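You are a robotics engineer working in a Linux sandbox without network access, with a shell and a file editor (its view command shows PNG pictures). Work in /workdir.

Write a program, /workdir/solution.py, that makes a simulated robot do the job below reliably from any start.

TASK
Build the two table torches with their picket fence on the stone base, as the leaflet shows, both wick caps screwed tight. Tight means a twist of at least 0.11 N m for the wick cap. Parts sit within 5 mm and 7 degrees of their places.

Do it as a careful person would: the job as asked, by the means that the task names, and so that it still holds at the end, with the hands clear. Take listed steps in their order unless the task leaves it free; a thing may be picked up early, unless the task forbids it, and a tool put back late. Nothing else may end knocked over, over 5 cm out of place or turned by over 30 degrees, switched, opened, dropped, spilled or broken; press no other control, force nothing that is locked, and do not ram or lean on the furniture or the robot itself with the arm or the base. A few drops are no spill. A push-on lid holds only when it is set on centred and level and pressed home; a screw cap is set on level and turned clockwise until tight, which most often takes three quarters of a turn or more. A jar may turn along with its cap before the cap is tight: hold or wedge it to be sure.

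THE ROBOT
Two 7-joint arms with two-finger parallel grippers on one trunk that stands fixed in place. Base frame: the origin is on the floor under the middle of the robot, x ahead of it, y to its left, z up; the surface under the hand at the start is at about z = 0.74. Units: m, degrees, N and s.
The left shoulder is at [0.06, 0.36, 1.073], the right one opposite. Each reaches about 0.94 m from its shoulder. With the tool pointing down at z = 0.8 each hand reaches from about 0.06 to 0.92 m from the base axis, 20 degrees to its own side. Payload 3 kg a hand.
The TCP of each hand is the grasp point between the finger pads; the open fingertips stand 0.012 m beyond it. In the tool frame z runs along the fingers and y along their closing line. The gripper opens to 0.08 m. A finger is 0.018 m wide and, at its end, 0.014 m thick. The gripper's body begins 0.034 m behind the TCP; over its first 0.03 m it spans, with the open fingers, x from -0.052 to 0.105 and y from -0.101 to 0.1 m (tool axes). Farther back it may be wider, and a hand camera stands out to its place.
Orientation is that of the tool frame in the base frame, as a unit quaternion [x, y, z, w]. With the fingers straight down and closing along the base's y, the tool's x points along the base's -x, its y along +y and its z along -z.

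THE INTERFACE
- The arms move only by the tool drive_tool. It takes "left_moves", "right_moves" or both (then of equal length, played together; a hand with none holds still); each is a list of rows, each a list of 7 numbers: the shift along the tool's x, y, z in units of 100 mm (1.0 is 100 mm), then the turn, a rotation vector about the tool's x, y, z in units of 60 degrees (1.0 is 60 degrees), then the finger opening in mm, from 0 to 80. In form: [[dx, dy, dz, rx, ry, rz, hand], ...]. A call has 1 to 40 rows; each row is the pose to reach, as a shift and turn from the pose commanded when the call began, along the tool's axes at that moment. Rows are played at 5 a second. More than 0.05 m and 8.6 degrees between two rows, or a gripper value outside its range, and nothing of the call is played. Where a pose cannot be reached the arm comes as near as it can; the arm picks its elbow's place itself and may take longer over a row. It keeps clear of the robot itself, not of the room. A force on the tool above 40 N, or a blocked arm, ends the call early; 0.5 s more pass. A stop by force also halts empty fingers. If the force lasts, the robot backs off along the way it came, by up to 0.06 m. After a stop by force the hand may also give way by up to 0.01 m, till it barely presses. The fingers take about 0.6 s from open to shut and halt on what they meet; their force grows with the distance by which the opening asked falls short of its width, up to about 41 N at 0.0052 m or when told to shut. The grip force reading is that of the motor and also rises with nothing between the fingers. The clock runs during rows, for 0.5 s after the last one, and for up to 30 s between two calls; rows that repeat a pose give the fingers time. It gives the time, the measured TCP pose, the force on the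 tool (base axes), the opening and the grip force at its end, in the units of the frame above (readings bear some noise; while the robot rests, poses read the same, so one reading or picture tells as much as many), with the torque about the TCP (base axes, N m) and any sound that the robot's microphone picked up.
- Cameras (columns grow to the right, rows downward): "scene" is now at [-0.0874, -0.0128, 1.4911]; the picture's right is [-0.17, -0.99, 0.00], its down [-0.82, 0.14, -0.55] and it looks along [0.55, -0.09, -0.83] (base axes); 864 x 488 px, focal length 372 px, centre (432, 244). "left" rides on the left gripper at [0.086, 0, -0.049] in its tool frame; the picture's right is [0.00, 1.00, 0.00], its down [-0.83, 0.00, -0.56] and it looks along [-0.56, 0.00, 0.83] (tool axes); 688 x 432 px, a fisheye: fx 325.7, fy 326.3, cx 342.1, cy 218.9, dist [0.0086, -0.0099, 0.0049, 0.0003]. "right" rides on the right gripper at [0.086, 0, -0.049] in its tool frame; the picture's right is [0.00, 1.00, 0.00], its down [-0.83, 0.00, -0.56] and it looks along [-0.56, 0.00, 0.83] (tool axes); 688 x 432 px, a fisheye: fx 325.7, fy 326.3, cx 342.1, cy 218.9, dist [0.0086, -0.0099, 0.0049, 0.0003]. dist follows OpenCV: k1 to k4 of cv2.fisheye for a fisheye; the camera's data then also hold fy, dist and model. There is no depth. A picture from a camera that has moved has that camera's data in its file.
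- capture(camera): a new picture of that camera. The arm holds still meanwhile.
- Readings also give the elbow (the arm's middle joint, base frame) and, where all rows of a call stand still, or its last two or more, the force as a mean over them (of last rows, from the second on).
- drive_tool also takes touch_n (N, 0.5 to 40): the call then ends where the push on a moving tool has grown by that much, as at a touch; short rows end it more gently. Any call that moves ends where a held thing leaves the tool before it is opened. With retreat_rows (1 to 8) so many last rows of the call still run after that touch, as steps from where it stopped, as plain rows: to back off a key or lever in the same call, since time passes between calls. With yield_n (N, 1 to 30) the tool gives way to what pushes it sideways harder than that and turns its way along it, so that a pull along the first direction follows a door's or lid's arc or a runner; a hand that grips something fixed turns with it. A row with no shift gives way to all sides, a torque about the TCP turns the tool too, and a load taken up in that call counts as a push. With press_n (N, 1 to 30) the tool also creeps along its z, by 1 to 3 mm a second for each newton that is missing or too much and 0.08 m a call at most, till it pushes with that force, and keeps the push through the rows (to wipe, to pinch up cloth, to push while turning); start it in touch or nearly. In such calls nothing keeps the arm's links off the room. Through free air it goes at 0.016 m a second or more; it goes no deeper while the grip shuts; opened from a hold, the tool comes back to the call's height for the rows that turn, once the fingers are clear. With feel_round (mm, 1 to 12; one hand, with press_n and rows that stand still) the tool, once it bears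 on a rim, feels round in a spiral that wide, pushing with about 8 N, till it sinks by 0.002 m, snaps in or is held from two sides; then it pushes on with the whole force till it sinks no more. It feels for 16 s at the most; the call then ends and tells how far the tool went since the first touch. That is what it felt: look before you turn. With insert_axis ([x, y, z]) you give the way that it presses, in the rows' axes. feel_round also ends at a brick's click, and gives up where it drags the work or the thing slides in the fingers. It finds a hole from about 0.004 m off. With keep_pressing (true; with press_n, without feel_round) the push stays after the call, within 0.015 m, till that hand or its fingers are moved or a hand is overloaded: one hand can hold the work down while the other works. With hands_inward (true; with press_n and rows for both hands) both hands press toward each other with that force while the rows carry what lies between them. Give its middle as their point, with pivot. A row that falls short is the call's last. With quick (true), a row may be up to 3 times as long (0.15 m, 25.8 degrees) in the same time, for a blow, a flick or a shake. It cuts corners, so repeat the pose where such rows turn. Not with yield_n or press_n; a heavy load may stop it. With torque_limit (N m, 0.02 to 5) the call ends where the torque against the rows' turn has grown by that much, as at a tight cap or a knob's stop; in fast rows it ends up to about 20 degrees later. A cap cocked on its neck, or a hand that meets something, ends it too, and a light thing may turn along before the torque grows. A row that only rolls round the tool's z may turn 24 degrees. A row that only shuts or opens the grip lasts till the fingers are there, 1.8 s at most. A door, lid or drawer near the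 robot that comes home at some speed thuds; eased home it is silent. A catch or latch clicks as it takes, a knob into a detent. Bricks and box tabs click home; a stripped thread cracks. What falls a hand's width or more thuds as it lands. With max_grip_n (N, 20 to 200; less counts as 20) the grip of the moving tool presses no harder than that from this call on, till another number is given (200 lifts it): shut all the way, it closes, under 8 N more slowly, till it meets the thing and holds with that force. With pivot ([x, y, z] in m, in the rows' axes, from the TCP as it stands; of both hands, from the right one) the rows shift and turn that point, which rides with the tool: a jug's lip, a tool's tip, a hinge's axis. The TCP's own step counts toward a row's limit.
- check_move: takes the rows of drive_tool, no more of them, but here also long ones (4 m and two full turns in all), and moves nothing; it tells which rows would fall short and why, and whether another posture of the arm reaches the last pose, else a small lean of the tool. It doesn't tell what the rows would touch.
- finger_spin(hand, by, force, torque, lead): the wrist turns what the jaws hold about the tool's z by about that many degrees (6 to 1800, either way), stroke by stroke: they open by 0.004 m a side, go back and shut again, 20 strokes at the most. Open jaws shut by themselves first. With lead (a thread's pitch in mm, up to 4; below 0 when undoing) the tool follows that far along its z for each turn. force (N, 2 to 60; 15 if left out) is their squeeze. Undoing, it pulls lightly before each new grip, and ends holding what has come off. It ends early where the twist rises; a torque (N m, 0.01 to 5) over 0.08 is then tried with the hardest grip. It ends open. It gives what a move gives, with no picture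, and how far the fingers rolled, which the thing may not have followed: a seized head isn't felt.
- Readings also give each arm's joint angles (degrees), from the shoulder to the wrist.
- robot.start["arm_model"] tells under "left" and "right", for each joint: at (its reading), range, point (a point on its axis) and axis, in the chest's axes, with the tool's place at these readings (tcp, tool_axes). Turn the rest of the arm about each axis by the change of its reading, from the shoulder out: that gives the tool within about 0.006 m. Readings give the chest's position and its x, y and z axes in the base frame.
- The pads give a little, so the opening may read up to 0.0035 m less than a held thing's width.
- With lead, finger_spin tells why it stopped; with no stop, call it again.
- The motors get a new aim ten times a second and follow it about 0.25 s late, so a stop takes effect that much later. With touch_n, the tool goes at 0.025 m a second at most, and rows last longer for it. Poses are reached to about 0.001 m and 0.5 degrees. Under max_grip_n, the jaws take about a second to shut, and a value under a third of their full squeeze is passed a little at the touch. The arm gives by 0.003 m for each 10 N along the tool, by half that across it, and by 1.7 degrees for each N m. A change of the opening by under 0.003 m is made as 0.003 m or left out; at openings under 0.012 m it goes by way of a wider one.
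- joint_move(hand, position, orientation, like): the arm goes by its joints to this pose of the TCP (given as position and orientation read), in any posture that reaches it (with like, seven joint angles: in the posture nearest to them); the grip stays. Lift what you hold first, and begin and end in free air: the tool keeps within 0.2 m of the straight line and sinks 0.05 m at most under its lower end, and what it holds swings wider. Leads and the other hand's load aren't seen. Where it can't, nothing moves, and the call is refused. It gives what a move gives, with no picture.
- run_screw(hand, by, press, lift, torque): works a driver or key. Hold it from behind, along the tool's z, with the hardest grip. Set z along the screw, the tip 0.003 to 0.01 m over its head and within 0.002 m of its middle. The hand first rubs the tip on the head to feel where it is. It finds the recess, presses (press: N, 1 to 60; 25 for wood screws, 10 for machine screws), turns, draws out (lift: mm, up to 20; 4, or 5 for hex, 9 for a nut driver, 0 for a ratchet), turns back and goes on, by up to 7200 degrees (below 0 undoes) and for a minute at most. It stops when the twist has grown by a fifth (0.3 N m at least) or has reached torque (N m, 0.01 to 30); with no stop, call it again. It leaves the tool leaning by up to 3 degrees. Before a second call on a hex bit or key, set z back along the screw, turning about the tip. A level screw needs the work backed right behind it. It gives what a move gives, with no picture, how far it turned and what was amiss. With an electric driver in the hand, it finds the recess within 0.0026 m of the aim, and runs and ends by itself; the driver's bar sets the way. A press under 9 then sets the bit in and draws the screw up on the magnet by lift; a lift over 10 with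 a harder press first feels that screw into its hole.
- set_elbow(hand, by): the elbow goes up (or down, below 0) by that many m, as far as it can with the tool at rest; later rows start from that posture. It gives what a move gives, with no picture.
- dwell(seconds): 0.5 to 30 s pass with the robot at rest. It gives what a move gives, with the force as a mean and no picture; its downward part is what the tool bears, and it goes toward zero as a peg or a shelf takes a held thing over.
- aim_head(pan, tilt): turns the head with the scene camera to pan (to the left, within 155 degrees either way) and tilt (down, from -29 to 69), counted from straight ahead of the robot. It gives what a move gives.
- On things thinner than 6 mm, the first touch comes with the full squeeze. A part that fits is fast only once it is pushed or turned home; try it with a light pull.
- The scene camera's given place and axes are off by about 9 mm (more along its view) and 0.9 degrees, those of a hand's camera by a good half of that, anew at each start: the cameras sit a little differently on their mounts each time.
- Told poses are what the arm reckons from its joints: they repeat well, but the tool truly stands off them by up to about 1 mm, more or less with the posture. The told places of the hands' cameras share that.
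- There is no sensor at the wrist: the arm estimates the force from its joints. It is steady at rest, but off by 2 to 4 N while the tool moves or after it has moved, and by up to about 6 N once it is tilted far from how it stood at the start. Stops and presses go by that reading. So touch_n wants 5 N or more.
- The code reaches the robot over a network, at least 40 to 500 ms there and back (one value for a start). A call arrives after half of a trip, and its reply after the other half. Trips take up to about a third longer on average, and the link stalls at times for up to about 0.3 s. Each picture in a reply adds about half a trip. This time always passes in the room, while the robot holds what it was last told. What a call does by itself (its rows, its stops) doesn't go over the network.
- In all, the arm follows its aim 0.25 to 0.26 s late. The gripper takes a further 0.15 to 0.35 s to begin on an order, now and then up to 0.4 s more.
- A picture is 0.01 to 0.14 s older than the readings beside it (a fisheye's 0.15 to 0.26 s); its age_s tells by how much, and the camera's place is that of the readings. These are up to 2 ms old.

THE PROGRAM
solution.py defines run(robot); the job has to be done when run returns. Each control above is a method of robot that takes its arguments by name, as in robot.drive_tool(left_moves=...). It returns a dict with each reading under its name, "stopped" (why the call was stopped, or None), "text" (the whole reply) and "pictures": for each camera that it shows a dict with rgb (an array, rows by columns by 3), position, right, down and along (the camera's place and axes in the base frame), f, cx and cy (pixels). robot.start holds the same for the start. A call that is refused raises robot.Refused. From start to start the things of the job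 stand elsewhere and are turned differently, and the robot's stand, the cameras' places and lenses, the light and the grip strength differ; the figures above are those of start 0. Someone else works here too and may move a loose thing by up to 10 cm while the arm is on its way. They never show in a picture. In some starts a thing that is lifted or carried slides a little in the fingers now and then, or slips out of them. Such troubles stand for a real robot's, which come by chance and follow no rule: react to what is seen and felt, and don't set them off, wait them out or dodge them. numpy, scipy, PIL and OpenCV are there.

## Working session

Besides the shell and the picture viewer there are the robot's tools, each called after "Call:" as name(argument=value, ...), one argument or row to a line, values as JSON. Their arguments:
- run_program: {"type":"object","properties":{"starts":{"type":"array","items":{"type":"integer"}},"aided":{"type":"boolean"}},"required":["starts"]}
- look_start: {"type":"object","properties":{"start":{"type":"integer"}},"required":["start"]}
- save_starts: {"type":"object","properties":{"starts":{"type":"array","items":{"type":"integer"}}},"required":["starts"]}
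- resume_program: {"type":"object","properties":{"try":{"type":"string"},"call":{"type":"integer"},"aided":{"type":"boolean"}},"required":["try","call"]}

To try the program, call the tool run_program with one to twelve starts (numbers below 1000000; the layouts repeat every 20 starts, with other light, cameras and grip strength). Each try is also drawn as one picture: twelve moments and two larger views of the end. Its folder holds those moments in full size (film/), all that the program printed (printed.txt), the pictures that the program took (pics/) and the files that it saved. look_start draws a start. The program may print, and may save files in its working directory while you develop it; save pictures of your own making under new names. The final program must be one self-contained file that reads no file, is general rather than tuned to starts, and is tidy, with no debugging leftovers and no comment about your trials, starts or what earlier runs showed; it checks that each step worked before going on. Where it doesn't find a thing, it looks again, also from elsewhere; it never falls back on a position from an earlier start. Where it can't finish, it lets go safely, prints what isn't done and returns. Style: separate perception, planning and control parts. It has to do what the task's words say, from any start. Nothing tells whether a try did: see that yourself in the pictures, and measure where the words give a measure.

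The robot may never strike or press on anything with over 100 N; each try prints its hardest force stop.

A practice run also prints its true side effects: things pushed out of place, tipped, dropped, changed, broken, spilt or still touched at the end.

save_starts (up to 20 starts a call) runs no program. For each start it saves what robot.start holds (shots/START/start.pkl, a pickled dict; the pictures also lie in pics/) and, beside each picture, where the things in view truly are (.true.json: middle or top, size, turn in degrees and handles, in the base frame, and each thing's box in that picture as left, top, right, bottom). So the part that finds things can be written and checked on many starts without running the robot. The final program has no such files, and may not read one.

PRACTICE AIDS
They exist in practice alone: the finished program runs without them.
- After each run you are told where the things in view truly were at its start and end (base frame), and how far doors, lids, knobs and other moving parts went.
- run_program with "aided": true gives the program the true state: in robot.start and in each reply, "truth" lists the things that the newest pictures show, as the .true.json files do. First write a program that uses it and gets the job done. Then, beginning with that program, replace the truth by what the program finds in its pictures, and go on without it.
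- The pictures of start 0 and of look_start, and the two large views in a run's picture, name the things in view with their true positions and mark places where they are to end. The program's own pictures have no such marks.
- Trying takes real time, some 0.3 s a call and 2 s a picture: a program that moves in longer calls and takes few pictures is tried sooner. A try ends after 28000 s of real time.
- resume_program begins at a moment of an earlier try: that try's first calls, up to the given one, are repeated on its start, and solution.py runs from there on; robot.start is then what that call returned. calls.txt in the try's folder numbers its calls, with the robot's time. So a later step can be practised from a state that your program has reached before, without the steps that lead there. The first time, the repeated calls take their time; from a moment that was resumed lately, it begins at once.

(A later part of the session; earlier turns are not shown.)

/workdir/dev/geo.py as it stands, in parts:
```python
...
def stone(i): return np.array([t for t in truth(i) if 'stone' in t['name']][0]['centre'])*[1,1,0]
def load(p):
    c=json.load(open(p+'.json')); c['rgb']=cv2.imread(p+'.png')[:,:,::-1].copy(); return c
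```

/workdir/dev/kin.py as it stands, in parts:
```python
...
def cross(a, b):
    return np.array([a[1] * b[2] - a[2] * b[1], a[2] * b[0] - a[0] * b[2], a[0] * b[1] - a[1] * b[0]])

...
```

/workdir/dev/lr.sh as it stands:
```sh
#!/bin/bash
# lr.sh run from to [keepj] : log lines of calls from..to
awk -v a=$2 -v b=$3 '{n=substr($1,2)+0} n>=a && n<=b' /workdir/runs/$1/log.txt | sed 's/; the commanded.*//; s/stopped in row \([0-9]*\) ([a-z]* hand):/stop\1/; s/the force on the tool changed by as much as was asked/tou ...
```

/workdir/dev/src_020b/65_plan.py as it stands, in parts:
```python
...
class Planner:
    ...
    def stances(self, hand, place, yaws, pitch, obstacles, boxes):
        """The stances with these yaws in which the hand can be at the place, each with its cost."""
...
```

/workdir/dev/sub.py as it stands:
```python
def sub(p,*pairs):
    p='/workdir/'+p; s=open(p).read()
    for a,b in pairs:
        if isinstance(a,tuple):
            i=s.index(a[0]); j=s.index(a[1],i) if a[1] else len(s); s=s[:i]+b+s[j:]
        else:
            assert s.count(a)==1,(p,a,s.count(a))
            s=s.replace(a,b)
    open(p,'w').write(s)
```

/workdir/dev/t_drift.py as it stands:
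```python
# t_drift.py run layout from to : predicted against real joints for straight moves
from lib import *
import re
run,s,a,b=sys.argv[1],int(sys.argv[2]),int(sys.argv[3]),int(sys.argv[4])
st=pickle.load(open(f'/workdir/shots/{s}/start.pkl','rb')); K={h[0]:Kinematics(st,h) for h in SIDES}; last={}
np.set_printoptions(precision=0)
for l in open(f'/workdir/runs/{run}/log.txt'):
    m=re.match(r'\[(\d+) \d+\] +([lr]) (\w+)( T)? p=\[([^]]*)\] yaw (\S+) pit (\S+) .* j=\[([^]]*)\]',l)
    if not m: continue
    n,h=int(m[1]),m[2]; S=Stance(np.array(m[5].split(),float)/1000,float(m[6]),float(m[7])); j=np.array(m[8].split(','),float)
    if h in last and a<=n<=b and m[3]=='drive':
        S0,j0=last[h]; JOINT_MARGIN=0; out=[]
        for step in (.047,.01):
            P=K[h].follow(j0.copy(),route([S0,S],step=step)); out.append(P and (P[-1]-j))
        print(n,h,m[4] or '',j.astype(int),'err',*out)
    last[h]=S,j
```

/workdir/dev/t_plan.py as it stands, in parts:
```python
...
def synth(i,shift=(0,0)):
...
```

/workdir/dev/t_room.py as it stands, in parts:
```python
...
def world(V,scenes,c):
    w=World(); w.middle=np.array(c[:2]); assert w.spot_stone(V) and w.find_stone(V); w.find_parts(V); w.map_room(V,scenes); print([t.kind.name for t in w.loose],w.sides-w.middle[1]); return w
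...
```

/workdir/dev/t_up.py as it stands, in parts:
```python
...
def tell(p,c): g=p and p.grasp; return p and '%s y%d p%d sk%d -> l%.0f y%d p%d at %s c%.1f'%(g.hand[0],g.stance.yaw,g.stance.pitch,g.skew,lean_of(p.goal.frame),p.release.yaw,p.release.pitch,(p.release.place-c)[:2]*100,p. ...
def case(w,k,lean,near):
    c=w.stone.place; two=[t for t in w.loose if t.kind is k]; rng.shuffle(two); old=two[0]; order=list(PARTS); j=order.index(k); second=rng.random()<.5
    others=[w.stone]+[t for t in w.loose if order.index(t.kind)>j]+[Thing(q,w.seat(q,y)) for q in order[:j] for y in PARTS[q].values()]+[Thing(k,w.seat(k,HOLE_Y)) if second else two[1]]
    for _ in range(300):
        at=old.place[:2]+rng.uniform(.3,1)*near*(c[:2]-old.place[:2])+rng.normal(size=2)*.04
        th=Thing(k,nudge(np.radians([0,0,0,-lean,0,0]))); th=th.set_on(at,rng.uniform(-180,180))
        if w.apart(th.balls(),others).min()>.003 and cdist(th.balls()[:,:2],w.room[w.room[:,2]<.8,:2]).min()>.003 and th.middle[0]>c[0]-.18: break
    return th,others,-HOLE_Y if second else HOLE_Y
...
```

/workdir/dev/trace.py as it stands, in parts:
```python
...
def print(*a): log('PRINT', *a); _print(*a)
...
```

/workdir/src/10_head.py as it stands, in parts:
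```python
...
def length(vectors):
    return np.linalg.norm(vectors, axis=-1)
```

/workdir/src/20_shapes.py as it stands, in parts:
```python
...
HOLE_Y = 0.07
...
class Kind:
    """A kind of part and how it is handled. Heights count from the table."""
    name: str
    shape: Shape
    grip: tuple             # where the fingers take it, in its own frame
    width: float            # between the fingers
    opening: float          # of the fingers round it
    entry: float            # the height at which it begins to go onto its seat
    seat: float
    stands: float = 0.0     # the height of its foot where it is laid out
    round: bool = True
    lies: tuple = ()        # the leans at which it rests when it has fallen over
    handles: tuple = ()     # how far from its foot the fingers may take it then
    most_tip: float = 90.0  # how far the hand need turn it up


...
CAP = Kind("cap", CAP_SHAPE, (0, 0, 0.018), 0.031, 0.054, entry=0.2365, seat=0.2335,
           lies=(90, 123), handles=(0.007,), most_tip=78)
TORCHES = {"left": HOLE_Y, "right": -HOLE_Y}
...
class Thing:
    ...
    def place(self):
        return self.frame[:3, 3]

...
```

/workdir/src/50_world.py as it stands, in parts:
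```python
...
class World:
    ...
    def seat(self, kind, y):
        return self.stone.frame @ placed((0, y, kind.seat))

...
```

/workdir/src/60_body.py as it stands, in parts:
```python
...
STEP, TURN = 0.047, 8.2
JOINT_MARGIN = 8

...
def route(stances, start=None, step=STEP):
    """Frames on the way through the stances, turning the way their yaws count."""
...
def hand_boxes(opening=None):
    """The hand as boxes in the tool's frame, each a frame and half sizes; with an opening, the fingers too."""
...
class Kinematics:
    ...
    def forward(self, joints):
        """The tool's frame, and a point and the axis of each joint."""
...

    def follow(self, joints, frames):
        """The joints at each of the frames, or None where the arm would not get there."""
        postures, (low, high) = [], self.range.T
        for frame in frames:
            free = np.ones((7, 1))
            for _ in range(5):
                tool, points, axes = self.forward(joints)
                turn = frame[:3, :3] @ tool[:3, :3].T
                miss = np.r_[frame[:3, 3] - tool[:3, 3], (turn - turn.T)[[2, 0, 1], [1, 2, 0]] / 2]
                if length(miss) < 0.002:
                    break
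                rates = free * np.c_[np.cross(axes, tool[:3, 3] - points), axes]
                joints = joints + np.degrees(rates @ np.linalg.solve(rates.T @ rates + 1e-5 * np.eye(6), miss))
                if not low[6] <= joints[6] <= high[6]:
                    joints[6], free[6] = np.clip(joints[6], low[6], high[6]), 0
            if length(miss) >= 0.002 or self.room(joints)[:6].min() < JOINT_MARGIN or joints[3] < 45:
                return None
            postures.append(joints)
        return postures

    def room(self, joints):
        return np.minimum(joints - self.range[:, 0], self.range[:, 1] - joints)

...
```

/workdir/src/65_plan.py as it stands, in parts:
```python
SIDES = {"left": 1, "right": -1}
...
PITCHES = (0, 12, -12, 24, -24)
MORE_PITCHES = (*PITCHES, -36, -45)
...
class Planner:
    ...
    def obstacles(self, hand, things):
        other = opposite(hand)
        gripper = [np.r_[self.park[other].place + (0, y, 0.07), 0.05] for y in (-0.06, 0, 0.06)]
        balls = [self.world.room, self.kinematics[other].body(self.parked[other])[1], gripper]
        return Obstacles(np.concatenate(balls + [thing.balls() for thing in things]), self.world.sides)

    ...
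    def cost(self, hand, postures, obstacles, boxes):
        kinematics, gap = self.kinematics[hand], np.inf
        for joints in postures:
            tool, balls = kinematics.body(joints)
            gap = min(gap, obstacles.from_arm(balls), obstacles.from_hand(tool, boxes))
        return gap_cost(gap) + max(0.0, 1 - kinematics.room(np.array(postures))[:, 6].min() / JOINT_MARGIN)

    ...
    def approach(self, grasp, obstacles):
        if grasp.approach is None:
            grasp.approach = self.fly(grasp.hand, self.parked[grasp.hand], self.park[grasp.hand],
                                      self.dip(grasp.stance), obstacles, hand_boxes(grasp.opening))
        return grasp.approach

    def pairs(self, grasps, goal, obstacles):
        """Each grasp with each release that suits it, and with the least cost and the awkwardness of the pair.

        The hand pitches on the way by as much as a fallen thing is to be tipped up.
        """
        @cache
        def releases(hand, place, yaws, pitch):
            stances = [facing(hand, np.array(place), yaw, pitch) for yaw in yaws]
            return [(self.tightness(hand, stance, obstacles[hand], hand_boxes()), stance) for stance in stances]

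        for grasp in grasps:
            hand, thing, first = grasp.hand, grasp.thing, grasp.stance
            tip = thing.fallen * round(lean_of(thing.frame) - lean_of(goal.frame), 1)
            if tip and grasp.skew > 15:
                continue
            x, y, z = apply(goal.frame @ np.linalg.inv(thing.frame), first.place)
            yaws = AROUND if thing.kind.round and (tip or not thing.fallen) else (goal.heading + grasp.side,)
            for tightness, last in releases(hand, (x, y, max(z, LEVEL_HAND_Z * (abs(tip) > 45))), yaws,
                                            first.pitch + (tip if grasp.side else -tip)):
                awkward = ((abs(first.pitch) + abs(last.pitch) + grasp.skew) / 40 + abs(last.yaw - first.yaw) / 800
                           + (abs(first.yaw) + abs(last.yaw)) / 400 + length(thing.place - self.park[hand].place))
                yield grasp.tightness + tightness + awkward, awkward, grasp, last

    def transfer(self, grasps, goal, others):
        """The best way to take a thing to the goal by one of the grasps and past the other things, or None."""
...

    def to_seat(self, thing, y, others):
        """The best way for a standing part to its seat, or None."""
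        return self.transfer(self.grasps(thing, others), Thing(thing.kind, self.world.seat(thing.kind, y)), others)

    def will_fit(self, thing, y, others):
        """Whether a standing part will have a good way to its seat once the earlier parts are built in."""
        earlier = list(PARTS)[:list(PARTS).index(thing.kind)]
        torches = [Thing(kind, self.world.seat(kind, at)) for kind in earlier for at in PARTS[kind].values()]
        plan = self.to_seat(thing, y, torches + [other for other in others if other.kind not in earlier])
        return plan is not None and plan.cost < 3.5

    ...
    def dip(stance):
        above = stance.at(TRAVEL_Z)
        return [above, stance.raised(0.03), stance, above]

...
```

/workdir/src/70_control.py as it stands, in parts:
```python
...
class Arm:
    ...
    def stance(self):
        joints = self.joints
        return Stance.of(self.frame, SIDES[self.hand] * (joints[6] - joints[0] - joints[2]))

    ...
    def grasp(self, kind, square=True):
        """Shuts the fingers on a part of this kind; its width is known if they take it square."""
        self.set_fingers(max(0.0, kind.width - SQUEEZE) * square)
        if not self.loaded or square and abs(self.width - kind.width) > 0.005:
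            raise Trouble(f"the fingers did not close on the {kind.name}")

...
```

```bash
cd /workdir/dev; cat > t_sup.py <<'EOF'
import glob,json,sys,collections,numpy as np
S=collections.defaultdict(list)
for r in sorted(sum((glob.glob('/workdir/runs/'+a) for a in sys.argv[1:]),[])):
    F=json.load(open(r+'/fits.json')); G=collections.defaultdict(list)
    for f in F:
        if f['views']<=2 and f['n']>5: G[f['n'],f['name'],f['held'],f['views'],round(f['frame'][1][3]/.05) if f['name']=='cane' else 0].append(f)
    for (n,name,held,v,_),fs in G.items():
        f=max(fs,key=lambda f:f['support']); z=f['frame'][2][3]-.74; up=f['frame'][2][2]>.9
        sit='held' if held else 'fallen' if not up else 'table' if z<.007 else 'built%d'%v
        S[name,sit].append((round(f['support'],2),r[-7:]+':%d'%n))
for k in sorted(S):
    v=sorted(S[k]); print(k,len(v),'med',v[len(v)//2][0],' '.join('%s(%s)'%(a,b.replace('tart','')) for a,b in v[:7]))
EOF
python3 t_sup.py '022*' '020*'
```

```text
('basket', 'built1') 27 med 0.8 0.7(105:101) 0.71(209:158) 0.72(203:179) 0.73(204:117) 0.74(117:150) 0.74(218:102) 0.76(117:132)
('basket', 'built2') 25 med 0.79 0.71(101:157) 0.73(117:164) 0.75(203:210) 0.76(207:153) 0.77(112:162) 0.77(117:182) 0.77(200:133)
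('basket', 'held') 29 med 0.88 0.79(100:96) 0.79(209:153) 0.8(218:115) 0.82(100:110) 0.82(117:145) 0.83(100:103) 0.84(117:127)
('basket', 'table') 65 med 0.79 0.17(209:99) 0.22(105:106) 0.67(112:135) 0.72(104:102) 0.72(117:117) 0.73(101:111) 0.73(105:88)
('cane', 'built1') 31 med 0.99 0.63(210:51) 0.79(210:49) 0.93(105:46) 0.94(215:46) 0.95(112:64) 0.96(104:79) 0.96(118:46)
('cane', 'built2') 61 med 0.88 0.77(200:96) 0.78(118:190) 0.78(200:77) 0.79(100:96) 0.79(117:108) 0.79(210:77) 0.8(118:129)
('cane', 'held') 31 med 0.97 0.9(105:41) 0.91(104:55) 0.91(117:71) 0.92(101:41) 0.93(218:60) 0.94(200:41) 0.96(104:74)
('cane', 'table') 98 med 0.92 0.76(117:63) 0.77(109:45) 0.78(104:47) 0.79(101:31) 0.79(112:30) 0.79(117:61) 0.79(118:279)
('canister', 'built1') 25 med 0.94 0.89(117:169) 0.9(112:185) 0.9(218:138) 0.91(105:165) 0.91(117:187) 0.92(101:144) 0.92(104:180)
('canister', 'built2') 27 med 0.93 0.8(112:200) 0.87(112:256) 0.9(101:240) 0.9(105:253) 0.9(117:201) 0.9(200:199) 0.9(203:228)
('canister', 'fallen') 8 med 0.92 0.76(204:235) 0.77(204:195) 0.9(215:175) 0.91(204:249) 0.92(215:173) 0.93(204:251) 0.96(204:193)
('canister', 'held') 25 med 0.97 0.87(207:134) 0.89(209:189) 0.91(117:164) 0.91(218:133) 0.93(117:182) 0.94(101:139) 0.94(104:175)
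('canister', 'table') 67 med 0.93 0.27(104:138) 0.74(200:141) 0.74(209:181) 0.76(117:154) 0.77(104:33) 0.78(101:131) 0.78(112:152)
('cap', 'built1') 50 med 0.94 0.33(204:454) 0.39(210:174) 0.5(210:311) 0.84(210:273) 0.86(117:217) 0.86(204:756) 0.87(210:224)
('cap', 'built2') 2 med 0.44 0.42(210:176) 0.44(204:456)
('cap', 'fallen') 17 med 0.78 0.47(204:604) 0.58(210:340) 0.72(204:719) 0.73(204:678) 0.73(204:680) 0.74(210:338) 0.76(204:358)
('cap', 'held') 27 med 0.96 0.61(204:449) 0.63(204:435) 0.64(204:442) 0.85(200:254) 0.92(112:200) 0.93(101:177) 0.93(101:240)
('cap', 'table') 73 med 0.91 0.15(200:161) 0.34(204:499) 0.35(210:285) 0.41(204:539) 0.53(204:425) 0.54(204:427) 0.68(101:168)
('fence', 'built1') 14 med 0.9 0.8(218:84) 0.87(112:83) 0.87(200:82) 0.88(203:83) 0.89(105:83) 0.89(209:96) 0.89(215:82)
('fence', 'held') 33 med 0.89 0.66(118:293) 0.8(210:77) 0.81(118:108) 0.85(118:190) 0.85(118:197) 0.86(118:300) 0.86(118:307)
('fence', 'table') 35 med 0.78 0.68(200:69) 0.68(218:69) 0.7(117:99) 0.71(100:69) 0.71(118:264) 0.72(118:100) 0.72(200:67)
('stone', 'table') 145 med 0.99 0.68(204:131) 0.79(105:60) 0.86(117:145) 0.87(204:435) 0.88(117:182) 0.88(200:199) 0.88(204:380)
```

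```bash
cd /workdir; for n in 314 483 601 632 656 676 715; do echo "== $n"; dev/lr.sh 022_start204 $n $n | grep "fit cap" | sort -t' ' -k7,7nr | head -4 | cut -c1-150; done; cat dev/t_fall.py; cat dev/t_find.py; cat dev/t_plan.py
```

```text
== 314
[314 746] fit cap n10 sup 0.88 at [ 465.7 -249.2 740. ] lean 0.0 yaw 0.0 by [-1.1 -1.3 0. ] [0. 0. 0.] 
[314 746] fit cap n10 sup 0.87 at [ 465.7 -249.2 740. ] lean 0.0 yaw 0.0 by [-1.1 -1.3 0. ] [0. 0. 0.] 
[314 746] fit cap n10 sup 0.87 at [488. -19. 760.3] lean 120.0 yaw 130.8 by [ 0.3 0.7 -0. ] [ 2.7 -5.6 2.9] 
[314 746] fit cap n10 sup 0.84 at [488. -19.1 760.9] lean 123.0 yaw 133.2 by [ 0.2 0.2 -0.3] [-0. -4.8 -3.1] 
== 483
[483 1222] fit cap n10 sup 0.78 at [ 657.7 -323.9 761.7] lean 123.0 yaw 30.3 by [-0.4 -1.4 0.7] [-0. -1.4 1.6] 
[483 1222] fit cap n10 sup 0.77 at [ 658. -324. 760.9] lean 123.0 yaw 31.9 by [-0.2 -0.6 1. ] [-0. -1.6 -1. ] 
[483 1222] fit cap n10 sup 0.56 at [ 650.3 -312.5 753.7] lean 100.1 yaw -135.1 by [0.8 2.3 1. ] [-10.1 0.1 0.1] 
[483 1222] fit cap n10 sup 0.52 at [ 653.4 -304.8 758.1] lean 95.6 yaw 178.0 by [-1.6 -2.1 -1.5] [-5.5 2. 0.6] 
== 601
[601 1507] fit cap n10 sup 0.54 at [ 462.5 -242.6 758.8] lean 130.9 yaw 179.3 by [-0.6 -0.2 4.2] [-7.9 1.2 -0.4] 
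[601 1507] fit cap n10 sup 0.53 at [ 457.8 -256.4 749.1] lean 82.8 yaw -46.5 by [3.2 6.9 0.6] [ 7.2 1.5 -0.1] 
[601 1507] fit cap n10 sup 0.52 at [ 458. -244.2 755.4] lean 126.5 yaw -88.8 by [-3.7 1.9 7.2] [-3.6 -1.8 0.5] 
[601 1507] fit cap n10 sup 0.52 at [ 891.4 -302.2 790.7] lean 100.2 yaw 10.5 by [0.7 1.3 1.5] [-10.2 4.6 -0.3] 
== 632
[632 1582] fit cap n10 sup 0.58 at [ 886.9 -305.5 795.8] lean 95.7 yaw -5.4 by [-5. -3.8 -1.1] [-5.7 5.5 -0.3] 
[632 1582] fit cap n10 sup 0.56 at [ 890. -304.7 792. ] lean 90.0 yaw -2.6 by [-1.9 0. -0.4] [ 0. 2.6 -0. ] 
[632 1582] fit cap n10 sup 0.53 at [ 464.2 -247.3 740. ] lean 0.0 yaw 0.0 by [2.3 0.6 0. ] [0. 0. 0.] 
[632 1582] fit cap n10 sup 0.53 at [ 464.2 -247.3 740. ] lean 0.0 yaw 0.0 by [2.4 0.6 0. ] [0. 0. 0.] 
== 656
[656 1627] fit cap n10 sup 0.52 at [ 457.9 -258.2 749.4] lean 86.3 yaw -38.6 by [ 2.3 6.6 -1.1] [3.7 1.1 0.1] 
[656 1627] fit cap n10 sup 0.50 at [ 464.2 -247.2 740. ] lean 0.0 yaw 0.0 by [2.3 0.7 0. ] [0. 0. 0.] 
[656 1627] fit cap n10 sup 0.49 at [ 457.9 -246.3 759.6] lean 133.0 yaw -90.9 by [-1.6 -1.6 4.8] [-10.1 2.4 -1.5] 
[656 1627] fit cap n10 sup 0.49 at [ 458.8 -253.3 756. ] lean 90.0 yaw -31.1 by [0. 0. 3.3] [ 0. -6.4 0. ] 
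== 676
[676 1669] fit cap n18 sup 0.77 at [ 470.2 -243.9 759.9] lean 116.4 yaw 104.5 by [ 4. -3.9 -1.9] [-26.7 -15. -0.1] 
[676 1669] fit cap n18 sup 0.55 at [ 464.2 -240.8 759.6] lean 129.0 yaw 177.3 by [-2.4 0.1 2.2] [-6.3 5.3 -2.7] 
[676 1669] fit cap n18 sup 0.51 at [ 458. -246.6 759.2] lean 136.4 yaw -91.3 by [-1.3 -1.3 5.1] [-13.5 3.1 -1.7] 
[676 1669] fit cap n18 sup 0.51 at [ 464. -246.9 740. ] lean 0.0 yaw 0.0 by [2.2 1. 0. ] [0. 0. 0.] 
== 715
[715 1767] fit cap n10 sup 0.80 at [ 470.4 -239.4 759.9] lean 118.3 yaw 135.5 by [-0. -0.2 2.1] [ 4.7 -0.5 -0.2] 
[715 1767] fit cap n10 sup 0.66 at [ 470.5 -239.1 760.9] lean 123.0 yaw 134.3 by [ 0.1 -0.8 1.3] [-0. 0.6 0.4] 
[715 1767] fit cap n10 sup 0.54 at [ 461.2 -250.2 752.5] lean 133.3 yaw -53.7 by [2.4 4.4 8.8] [-10.3 2.5 -1.2] 
[715 1767] fit cap n10 sup 0.54 at [ 463.9 -252.8 756.1] lean 87.8 yaw -5.1 by [-2.9 -0.1 1.6] [2.2 5.1 0.1] 
from show import *
import lib
np.set_printoptions(precision=0)
def final_views(run):
    M,F=mounts(run); C=[int(l[1:].split()[0]) for l in open(run+'/log.txt') if '  capture' in l and 'scene' not in l][-18:]
    V=[getview(run,n,M) for n in C]; w=World(); w.stone=Thing(STONE,np.array([f for f in F if f['name']=='stone'][-1]['frame'])); w.middle=w.stone.place[:2]
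    return w,V[:5]+V[9:14],V
if __name__=='__main__':
  verbose=os.environ.get('V','').split(',')
  for run in sum((sorted(glob.glob('/workdir/runs/'+p)) for p in sys.argv[1:]),[]):
    if not os.path.exists(run+'/truth.json'): continue
    w,V,A=final_views(run); T=[t for t in json.load(open(run+'/truth.json')) if t['name'].split()[-1] in [k.name for k in PARTS]]; t0=time.time()
    _r=World.rate; S={}
    def spy(s,th,*a):
        m=th.middle; q=_r(s,th,*a); S[th]=q
        if th.kind.name in verbose: print('    ',th.kind.name,(m-s.stone.place)*1000,'->',(th.middle-s.stone.place)*1000,'lean %.0f sup %.2f'%(lean_of(th.frame),q))
        return q
    World.rate=spy; w.find_parts(V); more=any(map(w.missing,PARTS))
    if more: w.find_parts(A)
    World.rate=_r; out=[]; left=list(w.loose)
    for t in T:
        c=[th for th in left if t['name'].endswith(th.kind.name) and length(th.middle-t['centre'])<.02]
        if c: left.remove(c[0]); e=length(c[0].middle-t['centre'])*1000; out+=['%s %.2f e%.0f l%.0f/%s'%(c[0].kind.name,S[c[0]],e,lean_of(c[0].frame),t.get('tilt'))]*bool(e>3.5 or S[c[0]]<.66 or c[0].fallen or c[0].lowest>.01)
        else: out.append('MISSED %s %s tilt %s'%(t['name'].split()[-1],(np.array(t['centre'])-w.stone.place)*1000,t.get('tilt')))
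    print(run[-11:],'more'*more,'%.0fs'%(time.time()-t0),'; '.join(out),*['EXTRA %s %.2f %s l%.0f'%(th.kind.name,S[th],(th.middle-w.stone.place)*1000,lean_of(th.frame)) for th in left],flush=True)
# t_find.py run... : first survey of each run, offline
from show import *
from geo import truth
def survey_views(run,k=0):
    M,F=mounts(run); ns=sorted({f['n'] for f in F if f['views']>=10}); n=ns[k]
    C=[int(l.split('[')[1].split()[0]) for l in open(run+'/log.txt') if '  capture' in l]; cnt=max(f['views'] for f in F if f['n']==n)
    V=[getview(run,c,M) for c in [c for c in C if c<=n][-cnt:]]
    for v in V: v.hiders=[(fingers_shape(.08),v.tool)]
    return V,[f for f in F if f['n']==n]
if __name__=='__main__':
  for r in sys.argv[1:]:
   for run in glob.glob('/workdir/runs/'+r):
    V,F=survey_views(run); w=World(); w.stone=Thing(STONE,np.array([f for f in F if f['name']=='stone'][-1]['frame'])); w.middle=w.stone.place[:2]
    T=truth(int(run.split('start')[1])%20); sup=[]; _l=locate
    import lib
    def spy(*a,**k):
        f=_l(*a,**k); sup.append(round(float(f.support),2)); return f
    lib.locate=spy; t=time.time(); w.find_parts(V); lib.locate=_l
    print(run[-12:],'%.1fs'%(time.time()-t),sup)
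    print('  ',*['%s %s'%(th.kind.name,min(((apply(th.frame,(-.002*(th.kind is FENCE),0,0))-t['centre'])[:2]*1000 for t in T if t['name'].endswith(th.kind.name)),key=length).round().astype(int)) for th in w.loose])
from lib import *
from geo import start,truth,stone
from types import SimpleNamespace as NS
LIKE=eval(os.environ.get('LIKE','(-25,-15,25,135,5,60,0)'))
def boxpts(F,sx,sy,h):
    g=np.stack(np.meshgrid(np.linspace(-sx/2,sx/2,int(sx/.01)+1),np.linspace(-sy/2,sy/2,int(sy/.01)+1),np.linspace(0,h,int(h/.01)+1)),-1).reshape(-1,3)
    g=g[(np.abs(g[:,0])>sx/2-1e-6)|(np.abs(g[:,1])>sy/2-1e-6)|(g[:,2]>h-1e-6)]; return apply(F,g)
def synth(i,shift=(0,0)):
    T={}
    for t in truth(i): t=dict(t); t['centre']=np.array(t['centre'])+[*shift,0]; T.setdefault(t['name'].split()[-1],[]).append(t)
    c=T['stone'][0]['centre']; P=[]; T.setdefault('leaflet',[dict(centre=c+[.32,-.27,0],yaw=-90,size=[.42,.193])])
    for n,h in (('leaflet',.25),('holder',.03)):
        t=T[n][0]; P.append(boxpts(placed([*t['centre'][:2],TABLE],t['yaw']),*t['size'][:2],h))
    P.append(boxpts(placed([c[0]+.15,c[1]+.38,TABLE]),.14,.22,.02)); u=np.random.default_rng(0).normal(size=(1200,3)); P.append(u/length(u)[:,None]*[.06,.095,.07]+[c[0]+.145,c[1]+.38,.80])
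    rim,d=trace(np.array([(.105,.7,0),(.116,.314,0),(.2,.2,0),(.568,-.234,0),(.9,.7,0)])+[c[0],c[1],PARASOL_RIM],.012)
    P+=[rim+r*(np.cross(UP,d)+UP) for r in (0,.02,.04,.06)]
    P=np.concatenate(P); P=P[P[:,0]<c[0]+.3]
    w=NS(room=np.c_[P,np.full(len(P),.003)],sides=(c[1]-.555,c[1]+.62),stone=Thing(STONE,true_frame('stone',T['stone'][0])))
    V=World(); V.__dict__.update(w.__dict__); w=V; w.middle=c[:2]; w.table=np.stack(np.meshgrid(np.arange(c[0]-.12,c[0]+.26,CELL),np.arange(c[1]-.475,c[1]+.54,CELL),indexing='ij'),-1).reshape(-1,2)
    w.loose=[Thing(k,true_frame(k.name,t)) for k in PARTS for t in T.get(k.name,[])]
    st=start(i); K={h:Kinematics(st,h) for h in SIDES}; parked={}
    for h in SIDES:
        q=np.array(LIKE,float); parked[h]=K[h].follow(q,glide(K[h].forward(q)[0],park_stance(h,c).frame))[-1]
    return w,Planner({h:NS(kinematics=K[h],park=park_stance(h,c),parked=parked[h]) for h in SIDES},w)
if __name__=='__main__':
  for i in map(int,sys.argv[1:]):
    w,pl=synth(i); built=[w.stone]; loose=list(w.loose); print('start',i,w.stone.place[:2],len(loose),pl.parked['right'].round())
    for k in PARTS:
        for th,y in zip(sorted([t for t in loose if t.kind is k],key=lambda t:-t.place[1]),(HOLE_Y,-HOLE_Y) if k.round else (0,)):
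            goal=w.stone.frame@placed([0,y,k.seat]); loose.remove(th); t=time.time(); p=pl.to_seat(th,y,built+loose); g=p and p.grasp; h=0
            print('  %8s'%k.name,(th.place-w.stone.place)[:2].round(2),'NONE' if p is None else '%5s pitch %3d yaw %4d %4d cost %.2f via %d%d%d'%(g.hand,g.stance.pitch,g.stance.yaw,p.release.yaw,p.cost,len(g.approach.stances)>1,len(p.carry)>1,len(p.retreat)>1),h and round(h,3),'%.1fs'%(time.time()-t),end='')
            built.append(Thing(k,goal))
            if k is CAP:
                t=time.time(); s=pl.screwing(goal[:3,3],built+loose); print('  screw',s and (s.holder,s.ready.yaw,s.grip.yaw),'%.1fs'%(time.time()-t),end='')
            print()
```

```bash
cd /workdir/dev; cp -r ../src src_022; python3 - <<'EOF'
from sub import sub
sub('src/60_body.py',
('''            for _ in range(5):
                tool, points, axes''','''            for _ in range(9):
                tool, points, axes'''),
('''                joints = joints + np.degrees(rates @ np.linalg.solve(rates.T @ rates + 1e-5 * np.eye(6), miss))
''','''                change = np.degrees(rates @ np.linalg.solve(rates.T @ rates + 1e-5 * np.eye(6), miss))
                joints = joints + change / max(1, np.abs(change[:6]).max() / JOINT_STEP)
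'''),
('JOINT_MARGIN = 8','JOINT_MARGIN, JOINT_STEP = 8, 4'),
('''        """The joints at each of the frames, or None where the arm would not get there."""''',
 '''        """The joints at each of the frames, or None where the arm would not get there, or only with a lurch."""'''))
EOF
python3 t_drift.py 022_start204 4 314 326 | cut -c1-90;python3 t_drift.py 022_start204 4 676 688| cut -c1-90; python3 t_drift.py 022_start210 10 336 348| cut -c1-90; python3 t_plan.py 4 18 0
```

```text
315 r  [ 22  18  10 142 -32  -3  20] err [-1.  1.  0. -1. -1. -0.  1.] [-0.  1.  0. -1. -1
317 r  T [ 39  36  -6 136 -29 -18  18] err [ 0.  0. -2. -1. -2.  0.  2.] [ 0.  0. -1. -0. 
319 r  T [ 38  36  -6 136 -29 -18  18] err [-0.  0. -0. -0. -0.  0. -0.] [-0.  0. -0. -0. 
320 r  [ 37  36  -5 135 -30 -17  18] err [ 1.  0. -1.  0.  1.  0. -0.] [ 1.  0. -1.  0.  1
321 r  [-19 -15  58 138  32  30 -31] err [ 1.  0. -1. -0. -1. -0.  1.] [ 2.  0. -2. -0. -2
322 r  [-35  29  49  95  14  87  53] err [ 3.  1. -2. -3. -1.  3.  3.] [ 3.  1. -2. -3. -1
323 r  [-22 -17  60 137  34  31 -33] err [-1. -0.  1.  0.  1.  0. -0.] [-1. -0.  1.  0.  1
324 r  T [ 15  20  16 140 -42  -3  24] err [-0.  0. -1. -0. -1.  0.  2.] [-0.  0. -1. -0. 
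325 r  T [ 42  37 -12 134 -43 -18  31] err [-1. -0.  1.  0.  3. -0. -3.] [-1. -0.  1.  0. 
326 r  [ 42  37 -12 134 -43 -18  31] err [-0. -0. -0. -0.  0. -0.  0.] [-0. -0. -0. -0.  0
677 r  [  21    7    6  150  105    1 -108] err None [-20.   1.  20.  -1.   1.  -2.  -3.]
679 r  T [  26   25   -4  140  129   12 -147] err [ 1. -0. -1.  1. -0.  0.  1.] [ 1. -0. -
681 r  T [  26   25   -4  140  129   12 -146] err [-1. -0. -0. -0. -1. -0. -0.] [-1. -0. -
682 r  [  26   25   -4  140  129   12 -146] err [-0. -0. -0. -0. -1. -0. -0.] [-0. -0. -0.
683 r  [  20    6    4  151   96    6 -111] err [-1.  0.  1.  0. -1.  0.  0.] [-1.  0.  1.
684 r  [ 33  49 -21  83   0 102 -19] err None None
685 r  T [ 32  53 -19  82   2  98 -18] err [ 0. -0. -1. -0. -0.  0. -0.] [ 0. -0. -1. -0. 
686 r  [  19    6    6  152   92    6 -108] err None [-1.  0.  1. -0.  0. -0.  0.]
687 r  T [  24   25   -3  140  130   11 -148] err [ 0.  0.  0. -0. -1.  1.  1.] [ 0.  0.  
688 r  [  24   25   -3  140  130   11 -148] err [-0.  0.  1. -0. -1.  0.  0.] [-0.  0.  1.
337 r  [  14   -3   -3  160   58   27 -126] err [-8. -0.  9.  0.  1.  0. -0.] [-9. -0.  9.
339 r  T [  13   19    0  151   87   22 -155] err [ 1.  0. -0. -0. -0.  0.  0.] [ 1.  0.  
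341 r  T [  14   19    1  150   87   22 -154] err [-0.  0. -0.  1.  0.  0. -1.] [-0.  0. -
342 r  [  14   19    1  151   87   22 -154] err [-0.  0. -0. -0.  0.  0. -0.] [-0.  0. -0.
343 r  [  15    5   -1  157   70   24 -136] err [-0.  0. -0.  0. -0.  0. -0.] [-0.  0. -0.
344 r  [ 54  25 -37 140 -49  51 -30] err [-4. -1.  4. -0. -2.  1.  1.] [-4. -1.  4. -0. -2
345 r  T [ 55  28 -38 140 -48  49 -30] err [-2. -1.  2. -0. -1.  0.  0.] [-2. -1.  2. -0. 
346 r  [ 54  28 -38 140 -48  49 -30] err [ 1. -0.  0. -0.  0. -0. -1.] [ 1. -0.  0. -0.  0
347 r  [ 56  19 -40 141 -50  55 -33] err [ 1.  0. -0.  0.  0. -0.  0.] [ 1.  0. -0.  0.  0
348 r  [ 53 -19 -43 132 -18  68  12] err [-3.  0.  1. -0.  5. -1. -3.] [-3.  0.  1. -0.  5
start 4 [0.6  0.03] 9 [-23. -11.  27. 128.   6.  62.   0.]
      cane [-0.01  0.24]  left pitch   0 yaw   75   45 cost 0.69 via 000 0 0.6s
      cane [-0.01  0.17]  left pitch   0 yaw   45    0 cost 0.55 via 000 0 0.8s
     fence [-0.13 -0.13] right pitch   0 yaw  -80   90 cost 6.04 via 000 0 0.3s
    basket [-0.05  0.36]  left pitch   0 yaw    0    0 cost 0.34 via 000 0 0.5s
    basket [-0.1   0.17]  left pitch   0 yaw    0    0 cost 0.46 via 000 0 1.0s
  canister [0.17 0.07]  left pitch   0 yaw   15   15 cost 2.64 via 000 0 3.5s
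  canister [ 0.07 -0.24] right pitch   0 yaw    0    0 cost 0.38 via 000 0 0.6s
       cap [-0.13 -0.28] right pitch   0 yaw  -30    0 cost 0.62 via 000 0 0.7s  screw ('left', -90, 30) 0.3s
       cap [-0.11 -0.34] right pitch   0 yaw   15    0 cost 0.58 via 000 0 0.6s  screw ('right', 90, -30) 0.3s
start 18 [ 0.75 -0.02] 9 [-26. -11.  23. 129.   5.  62.  -5.]
      cane [0.01 0.29]  left pitch   0 yaw  -30    0 cost 1.00 via 000 0 0.5s
      cane [0.03 0.22]  left pitch  24 yaw    0    0 cost 1.62 via 000 0 0.3s
     fence [-0.11  0.01]  left pitch   0 yaw  -99  -90 cost 2.69 via 000 0 0.1s
    basket [-0.12  0.32]  left pitch   0 yaw   45    0 cost 0.54 via 000 0 0.4s
    basket [-0.13  0.22]  left pitch  24 yaw    0   15 cost 1.63 via 000 0 1.0s
  canister [-0.15 -0.24] right pitch  12 yaw    0    0 cost 0.96 via 000 0 0.4s
  canister [-0.02 -0.25] right pitch   0 yaw  -30    0 cost 0.51 via 000 0 0.4s
       cap [-0.11 -0.16] right pitch  12 yaw    0    0 cost 1.69 via 000 0 0.6s  screw ('right', 12, -30) 0.3s
       cap [-0.03 -0.18] right pitch   0 yaw   90    0 cost 1.08 via 000 0 0.5s  screw ('left', -12, 30) 0.3s
start 0 [ 0.45 -0.02] 9 [-23. -26.  20. 142.  10.  63. -10.]
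      cane [-0.05  0.31]  left pitch   0 yaw   75    0 cost 0.63 via 000 0 0.9s
      cane [-0.05  0.24]  left pitch   0 yaw    0    0 cost 0.36 via 000 0 1.0s
     fence [-0.13  0.09]  left pitch   0 yaw  -76  -90 cost 2.63 via 000 0 0.1s
    basket [-0.13  0.3 ]  left pitch -24 yaw    0    0 cost 1.58 via 000 0 3.1s
    basket [0.09 0.24]  left pitch  24 yaw   30   15 cost 1.70 via 000 0 1.4s
  canister [ 0.1  -0.22] right pitch   0 yaw    0    0 cost 0.38 via 000 0 0.7s
  canister [-0.07 -0.27] right pitch   0 yaw -120    0 cost 1.01 via 100 0 1.3s
       cap [ 0.04 -0.37] right pitch   0 yaw    0    0 cost 0.40 via 000 0 0.5s  screw ('left', -90, 30) 0.3s
       cap [-0.09 -0.39] right pitch -12 yaw    0    0 cost 1.70 via 000 0 0.7s  screw ('right', 90, -30) 0.3s
```

```bash
cd /workdir/dev; python3 - <<'EOF'
from sub import sub
sub('src/60_body.py',
(('    def follow(self, joints, frames):','    def room(self, joints):'),'''    def track(self, joints, frames):
        """The joints at each of the frames, as far as the arm gets without a lurch."""
        low, high = self.range.T
        for frame in frames:
            free = np.ones((7, 1))
            for _ in range(9):
                tool, points, axes = self.forward(joints)
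                turn = frame[:3, :3] @ tool[:3, :3].T
                miss = np.r_[frame[:3, 3] - tool[:3, 3], (turn - turn.T)[[2, 0, 1], [1, 2, 0]] / 2]
                if length(miss) < 0.002:
                    break
                rates = free * np.c_[np.cross(axes, tool[:3, 3] - points), axes]
                change = np.degrees(rates @ np.linalg.solve(rates.T @ rates + 1e-5 * np.eye(6), miss))
                joints = joints + change / max(1, np.abs(change[:6]).max() / JOINT_STEP)
                if not low[6] <= joints[6] <= high[6]:
                    joints[6], free[6] = np.clip(joints[6], low[6], high[6]), 0
            if length(miss) >= 0.002 or self.room(joints)[:6].min() < JOINT_MARGIN or joints[3] < 45:
                return
            yield joints

    def follow(self, joints, frames):
        """The joints at each of the frames, or None where the arm would not get through them."""
        postures = list(self.track(joints, frames))
        return postures if len(postures) == len(frames) else None

'''))
EOF
sed -n '/def track/,/def reaches/p' ../src/60_body.py | tail -14; cat sub.py
```

```text
                    joints[6], free[6] = np.clip(joints[6], low[6], high[6]), 0
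            if length(miss) >= 0.002 or self.room(joints)[:6].min() < JOINT_MARGIN or joints[3] < 45:
                return
            yield joints

    def follow(self, joints, frames):
        """The joints at each of the frames, or None where the arm would not get through them."""
        postures = list(self.track(joints, frames))
        return postures if len(postures) == len(frames) else None

    def room(self, joints):
        return np.minimum(joints - self.range[:, 0], self.range[:, 1] - joints)

    def reaches(self, frame):
def sub(p,*pairs):
    p='/workdir/'+p; s=open(p).read()
    for a,b in pairs:
        if isinstance(a,tuple):
            i=s.index(a[0]); j=s.index(a[1],i) if a[1] else len(s); s=s[:i]+b+s[j:]
        else:
            assert s.count(a)==1,(p,a,s.count(a))
            s=s.replace(a,b)
    open(p,'w').write(s)
```

```bash
cd /workdir/dev; python3 - <<'EOF'
from sub import sub
sub('src/20_shapes.py',
('''    most_tip: float = 90.0  # how far the hand need turn it up
''','''    most_tip: float = 90.0  # how far the hand turns it up to stand it; 0 if it goes straight to its seat
'''),
('lies=(90, 123), handles=(0.007,), most_tip=78)','lies=(123,), handles=(0.011,), most_tip=0)'))
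sub('src/65_plan.py',
('''awkward = ((abs(first.pitch) + abs(last.pitch) + grasp.skew) / 40 + abs(last.yaw - first.yaw) / 800
                           + (abs(first.yaw) + abs(last.yaw)) / 400 + length(thing.place - self.park[hand].place))''',
'''awkward = ((abs(first.pitch) + abs(last.pitch) - abs(tip) + grasp.skew) / 40
                           + (abs(first.yaw) + abs(last.yaw) + abs(last.yaw - first.yaw) / 2) / 400
                           + length(thing.place - self.park[hand].place))'''),
(('    def to_seat(self','    def will_fit('),'''    def to_seat(self, thing, y, others):
        """The best way for a part straight to its seat, or None."""
        if thing.fallen and thing.kind.most_tip:
            return None
        grasps = self.grasps(thing, others, MORE_PITCHES if thing.fallen else PITCHES)
        return self.transfer(grasps, Thing(thing.kind, self.world.seat(thing.kind, y)), others)

'''))
EOF
cat > t_cap.py <<'EOF'
from t_up import *
for i in map(int,sys.argv[2:]):
    w,pl=synth(i); c=w.stone.place
    for near in (0,.5,1,1):
        th,others,y=case(w,CAP,123,near); t=time.time(); p=pl.to_seat(th,-HOLE_Y,[o for o in others if not (o.kind is CAP and o.place[2]>.9)]+[Thing(CAP,w.seat(CAP,HOLE_Y))])
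        print(i,c[0].round(2),(th.middle-c)[:2]*100,round(th.heading),tell(p,c) or 'NONE %d'%(len(pl.grasps(th,others,MORE_PITCHES))),'%.0fs'%(time.time()-t),flush=True)
EOF
python3 t_cap.py 1 0 4 18 9 7 12
```

```text
0 0.45 [-14. -35.] -118 r y62 p-45 sk0 -> l0 y75 p78 at [ 0. -7.] c2.7 1s
0 0.45 [ -5. -26.] 1 NONE 290 3s
0 0.45 [ -1. -17.] 0 NONE 57 2s
0 0.45 [  6. -24.] -9 r y155 p-36 sk15 -> l0 y90 p87 at [ 0. -7.] c4.1 2s
4 0.6 [-13. -19.] -46 r y134 p-45 sk0 -> l0 y60 p78 at [ 0. -7.] c2.5 1s
4 0.6 [ -6. -15.] -80 NONE 70 2s
4 0.6 [ -8. -11.] -176 NONE 40 2s
4 0.6 [ -8. -23.] 31 NONE 256 2s
18 0.75 [ -8. -23.] 144 r y-20 p-45 sk15 -> l0 y60 p78 at [ 0. -7.] c3.0 1s
18 0.75 [ -3. -17.] 49 NONE 35 1s
18 0.75 [-8. -7.] 113 NONE 16 1s
18 0.75 [-10.  -8.] -133 NONE 60 2s
9 0.5 [ -0. -30.] 22 NONE 269 2s
9 0.5 [ -6. -25.] 178 r y-2 p-45 sk0 -> l0 y0 p78 at [-0. -7.] c2.1 2s
9 0.5 [  5. -15.] -139 NONE 30 2s
9 0.5 [10.  1.] -88 NONE 4 2s
7 0.55 [-8.  2.] 77 NONE 18 2s
7 0.55 [-12.  -3.] -129 NONE 96 2s
7 0.55 [-13.   0.] -20 r y159 p-45 sk0 -> l0 y60 p78 at [ 0. -7.] c2.8 1s
7 0.55 [7. 8.] -52 NONE 0 2s
12 0.5 [  7. -21.] -109 NONE 184 2s
12 0.5 [  4. -19.] -68 NONE 160 2s
12 0.5 [ -5. -16.] 117 NONE 48 2s
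12 0.5 [ -5. -22.] -65 NONE 229 2s
```

```bash
cd /workdir/dev; cat > t_cap2.py <<'EOF'
from t_up import *
for i in map(int,sys.argv[2:]):
    w,pl=synth(i); c=w.stone.place
    for near in (0,.5,1,1):
        th,others,y=case(w,CAP,123,near); others=[o for o in others if not (o.kind is CAP and o.place[2]>.9)]+[Thing(CAP,w.seat(CAP,HOLE_Y))]
        G=pl.grasps(th,others,MORE_PITCHES); ob={h:pl.obstacles(h,others) for h in SIDES}; goal=Thing(CAP,w.seat(CAP,-HOLE_Y))
        P=[p for p in pl.pairs(G,goal,ob) if p[0]<np.inf]; R=Counter()
        for _,_,g,r in P:
            a=pl.approach(g,ob[g.hand]); key='%s%d'%(g.hand[0],g.stance.pitch)
            if a.cost==np.inf: R[key,'appr']+=1; continue
            post=pl.kinematics[g.hand].follow(a.joints,route([a.stances[-1],*pl.dip(r)]))
            R[key,'kin' if post is None else 'hit' if pl.cost(g.hand,post,ob[g.hand],hand_boxes())==np.inf else 'OK']+=1
        print(i,(th.middle-c)[:2]*100,round(th.heading),Counter('%s%d'%(g.hand[0],g.stance.pitch) for g in G if g.skew<=15).most_common(),'\n     ',sorted((a+b,n) for (a,b),n in R.items()))
EOF
python3 t_cap2.py 1 0 4 12
```

```text
0 [-14. -35.] -118 [('r0', 6), ('r12', 6), ('r-12', 6), ('r-45', 6), ('r24', 6), ('r-24', 6), ('r-36', 6), ('l12', 3), ('l-12', 3), ('l-45', 3), ('l24', 3), ('l-24', 3), ('l-36', 3)] 
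      [('l-36appr', 24), ('l-45appr', 21), ('r-36OK', 4), ('r-36appr', 22), ('r-36hit', 1), ('r-36kin', 6), ('r-45OK', 8), ('r-45appr', 10), ('r-45kin', 12)]
0 [ -5. -26.] 1 [('l0', 6), ('r0', 6), ('l12', 6), ('l-12', 6), ('r12', 6), ('r-12', 6), ('r-45', 6), ('r24', 6), ('r-24', 6), ('r-36', 6), ('l-45', 4), ('l24', 4), ('l-24', 4), ('l-36', 4)] 
      [('l-36appr', 24), ('l-45appr', 21), ('r-36appr', 33), ('r-45appr', 30)]
0 [ -1. -17.] 0 [] 
      []
0 [  6. -24.] -9 [('r-12', 6), ('l0', 4), ('r0', 4), ('r-24', 4), ('l12', 3), ('l-12', 3), ('r12', 3), ('l-45', 3), ('r-45', 3), ('l24', 3), ('l-24', 3), ('r24', 3), ('l-36', 3), ('r-36', 3)] 
      [('l-36appr', 24), ('l-45appr', 21), ('r-36OK', 5), ('r-36appr', 22), ('r-36hit', 1), ('r-36kin', 5), ('r-45OK', 5), ('r-45appr', 20), ('r-45kin', 5)]
4 [-13. -19.] -46 [('l0', 6), ('r0', 6), ('l12', 6), ('l-12', 6), ('r12', 6), ('r-12', 6), ('r-45', 5), ('l24', 5), ('l-24', 5), ('r24', 5), ('r-24', 5), ('r-36', 5), ('l-45', 2), ('l-36', 2)] 
      [('l-36appr', 7), ('l-36hit', 1), ('l-36kin', 6), ('l-45hit', 7), ('l-45kin', 7), ('r-36OK', 12), ('r-36hit', 2), ('r-36kin', 10), ('r-45OK', 16), ('r-45hit', 2), ('r-45kin', 6)]
4 [ -6. -15.] -80 [('r-45', 3), ('r-24', 3), ('r24', 3), ('r-36', 3), ('l0', 2), ('r0', 2), ('l-12', 2), ('l12', 2), ('r-12', 2), ('r12', 2), ('l-24', 2), ('l24', 2)] 
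      []
4 [ -8. -11.] -176 [('l12', 3), ('r12', 3), ('l-45', 3), ('r-45', 3), ('l24', 3), ('r24', 3), ('l0', 2), ('r0', 2), ('l-12', 1), ('r-12', 1), ('l-24', 1), ('r-24', 1), ('l-36', 1), ('r-36', 1)] 
      []
4 [ -8. -23.] 31 [('l0', 6), ('r0', 6), ('l12', 6), ('l-12', 6), ('r12', 6), ('r-12', 6), ('l-24', 6), ('r-24', 6), ('l24', 5), ('r24', 5), ('l-36', 4), ('r-36', 4), ('l-45', 2), ('r-45', 2)] 
      [('l-36appr', 21), ('l-45appr', 14), ('r-36appr', 36), ('r-45appr', 24)]
12 [ -1. -38.] 144 [('r0', 6), ('r12', 6), ('r-12', 6), ('r-45', 6), ('r24', 6), ('r-24', 6), ('r-36', 6), ('l-45', 3), ('l-24', 3), ('l24', 3), ('l-36', 3)] 
      [('r-36appr', 42), ('r-45appr', 42)]
12 [  2. -17.] 49 [('l-45', 2), ('r-45', 2), ('l24', 2), ('l-24', 2), ('r24', 2), ('r-24', 2), ('l-36', 2), ('r-36', 2), ('l0', 2), ('r0', 2), ('l12', 1), ('l-12', 1), ('r12', 1), ('r-12', 1)] 
      [('l-36appr', 18), ('l-45appr', 18), ('r-36OK', 2), ('r-36appr', 14), ('r-36hit', 4), ('r-36kin', 8), ('r-45OK', 6), ('r-45appr', 14), ('r-45hit', 2), ('r-45kin', 6)]
12 [ -7. -10.] 113 [] 
      []
12 [  4. -14.] -31 [] 
      []
```

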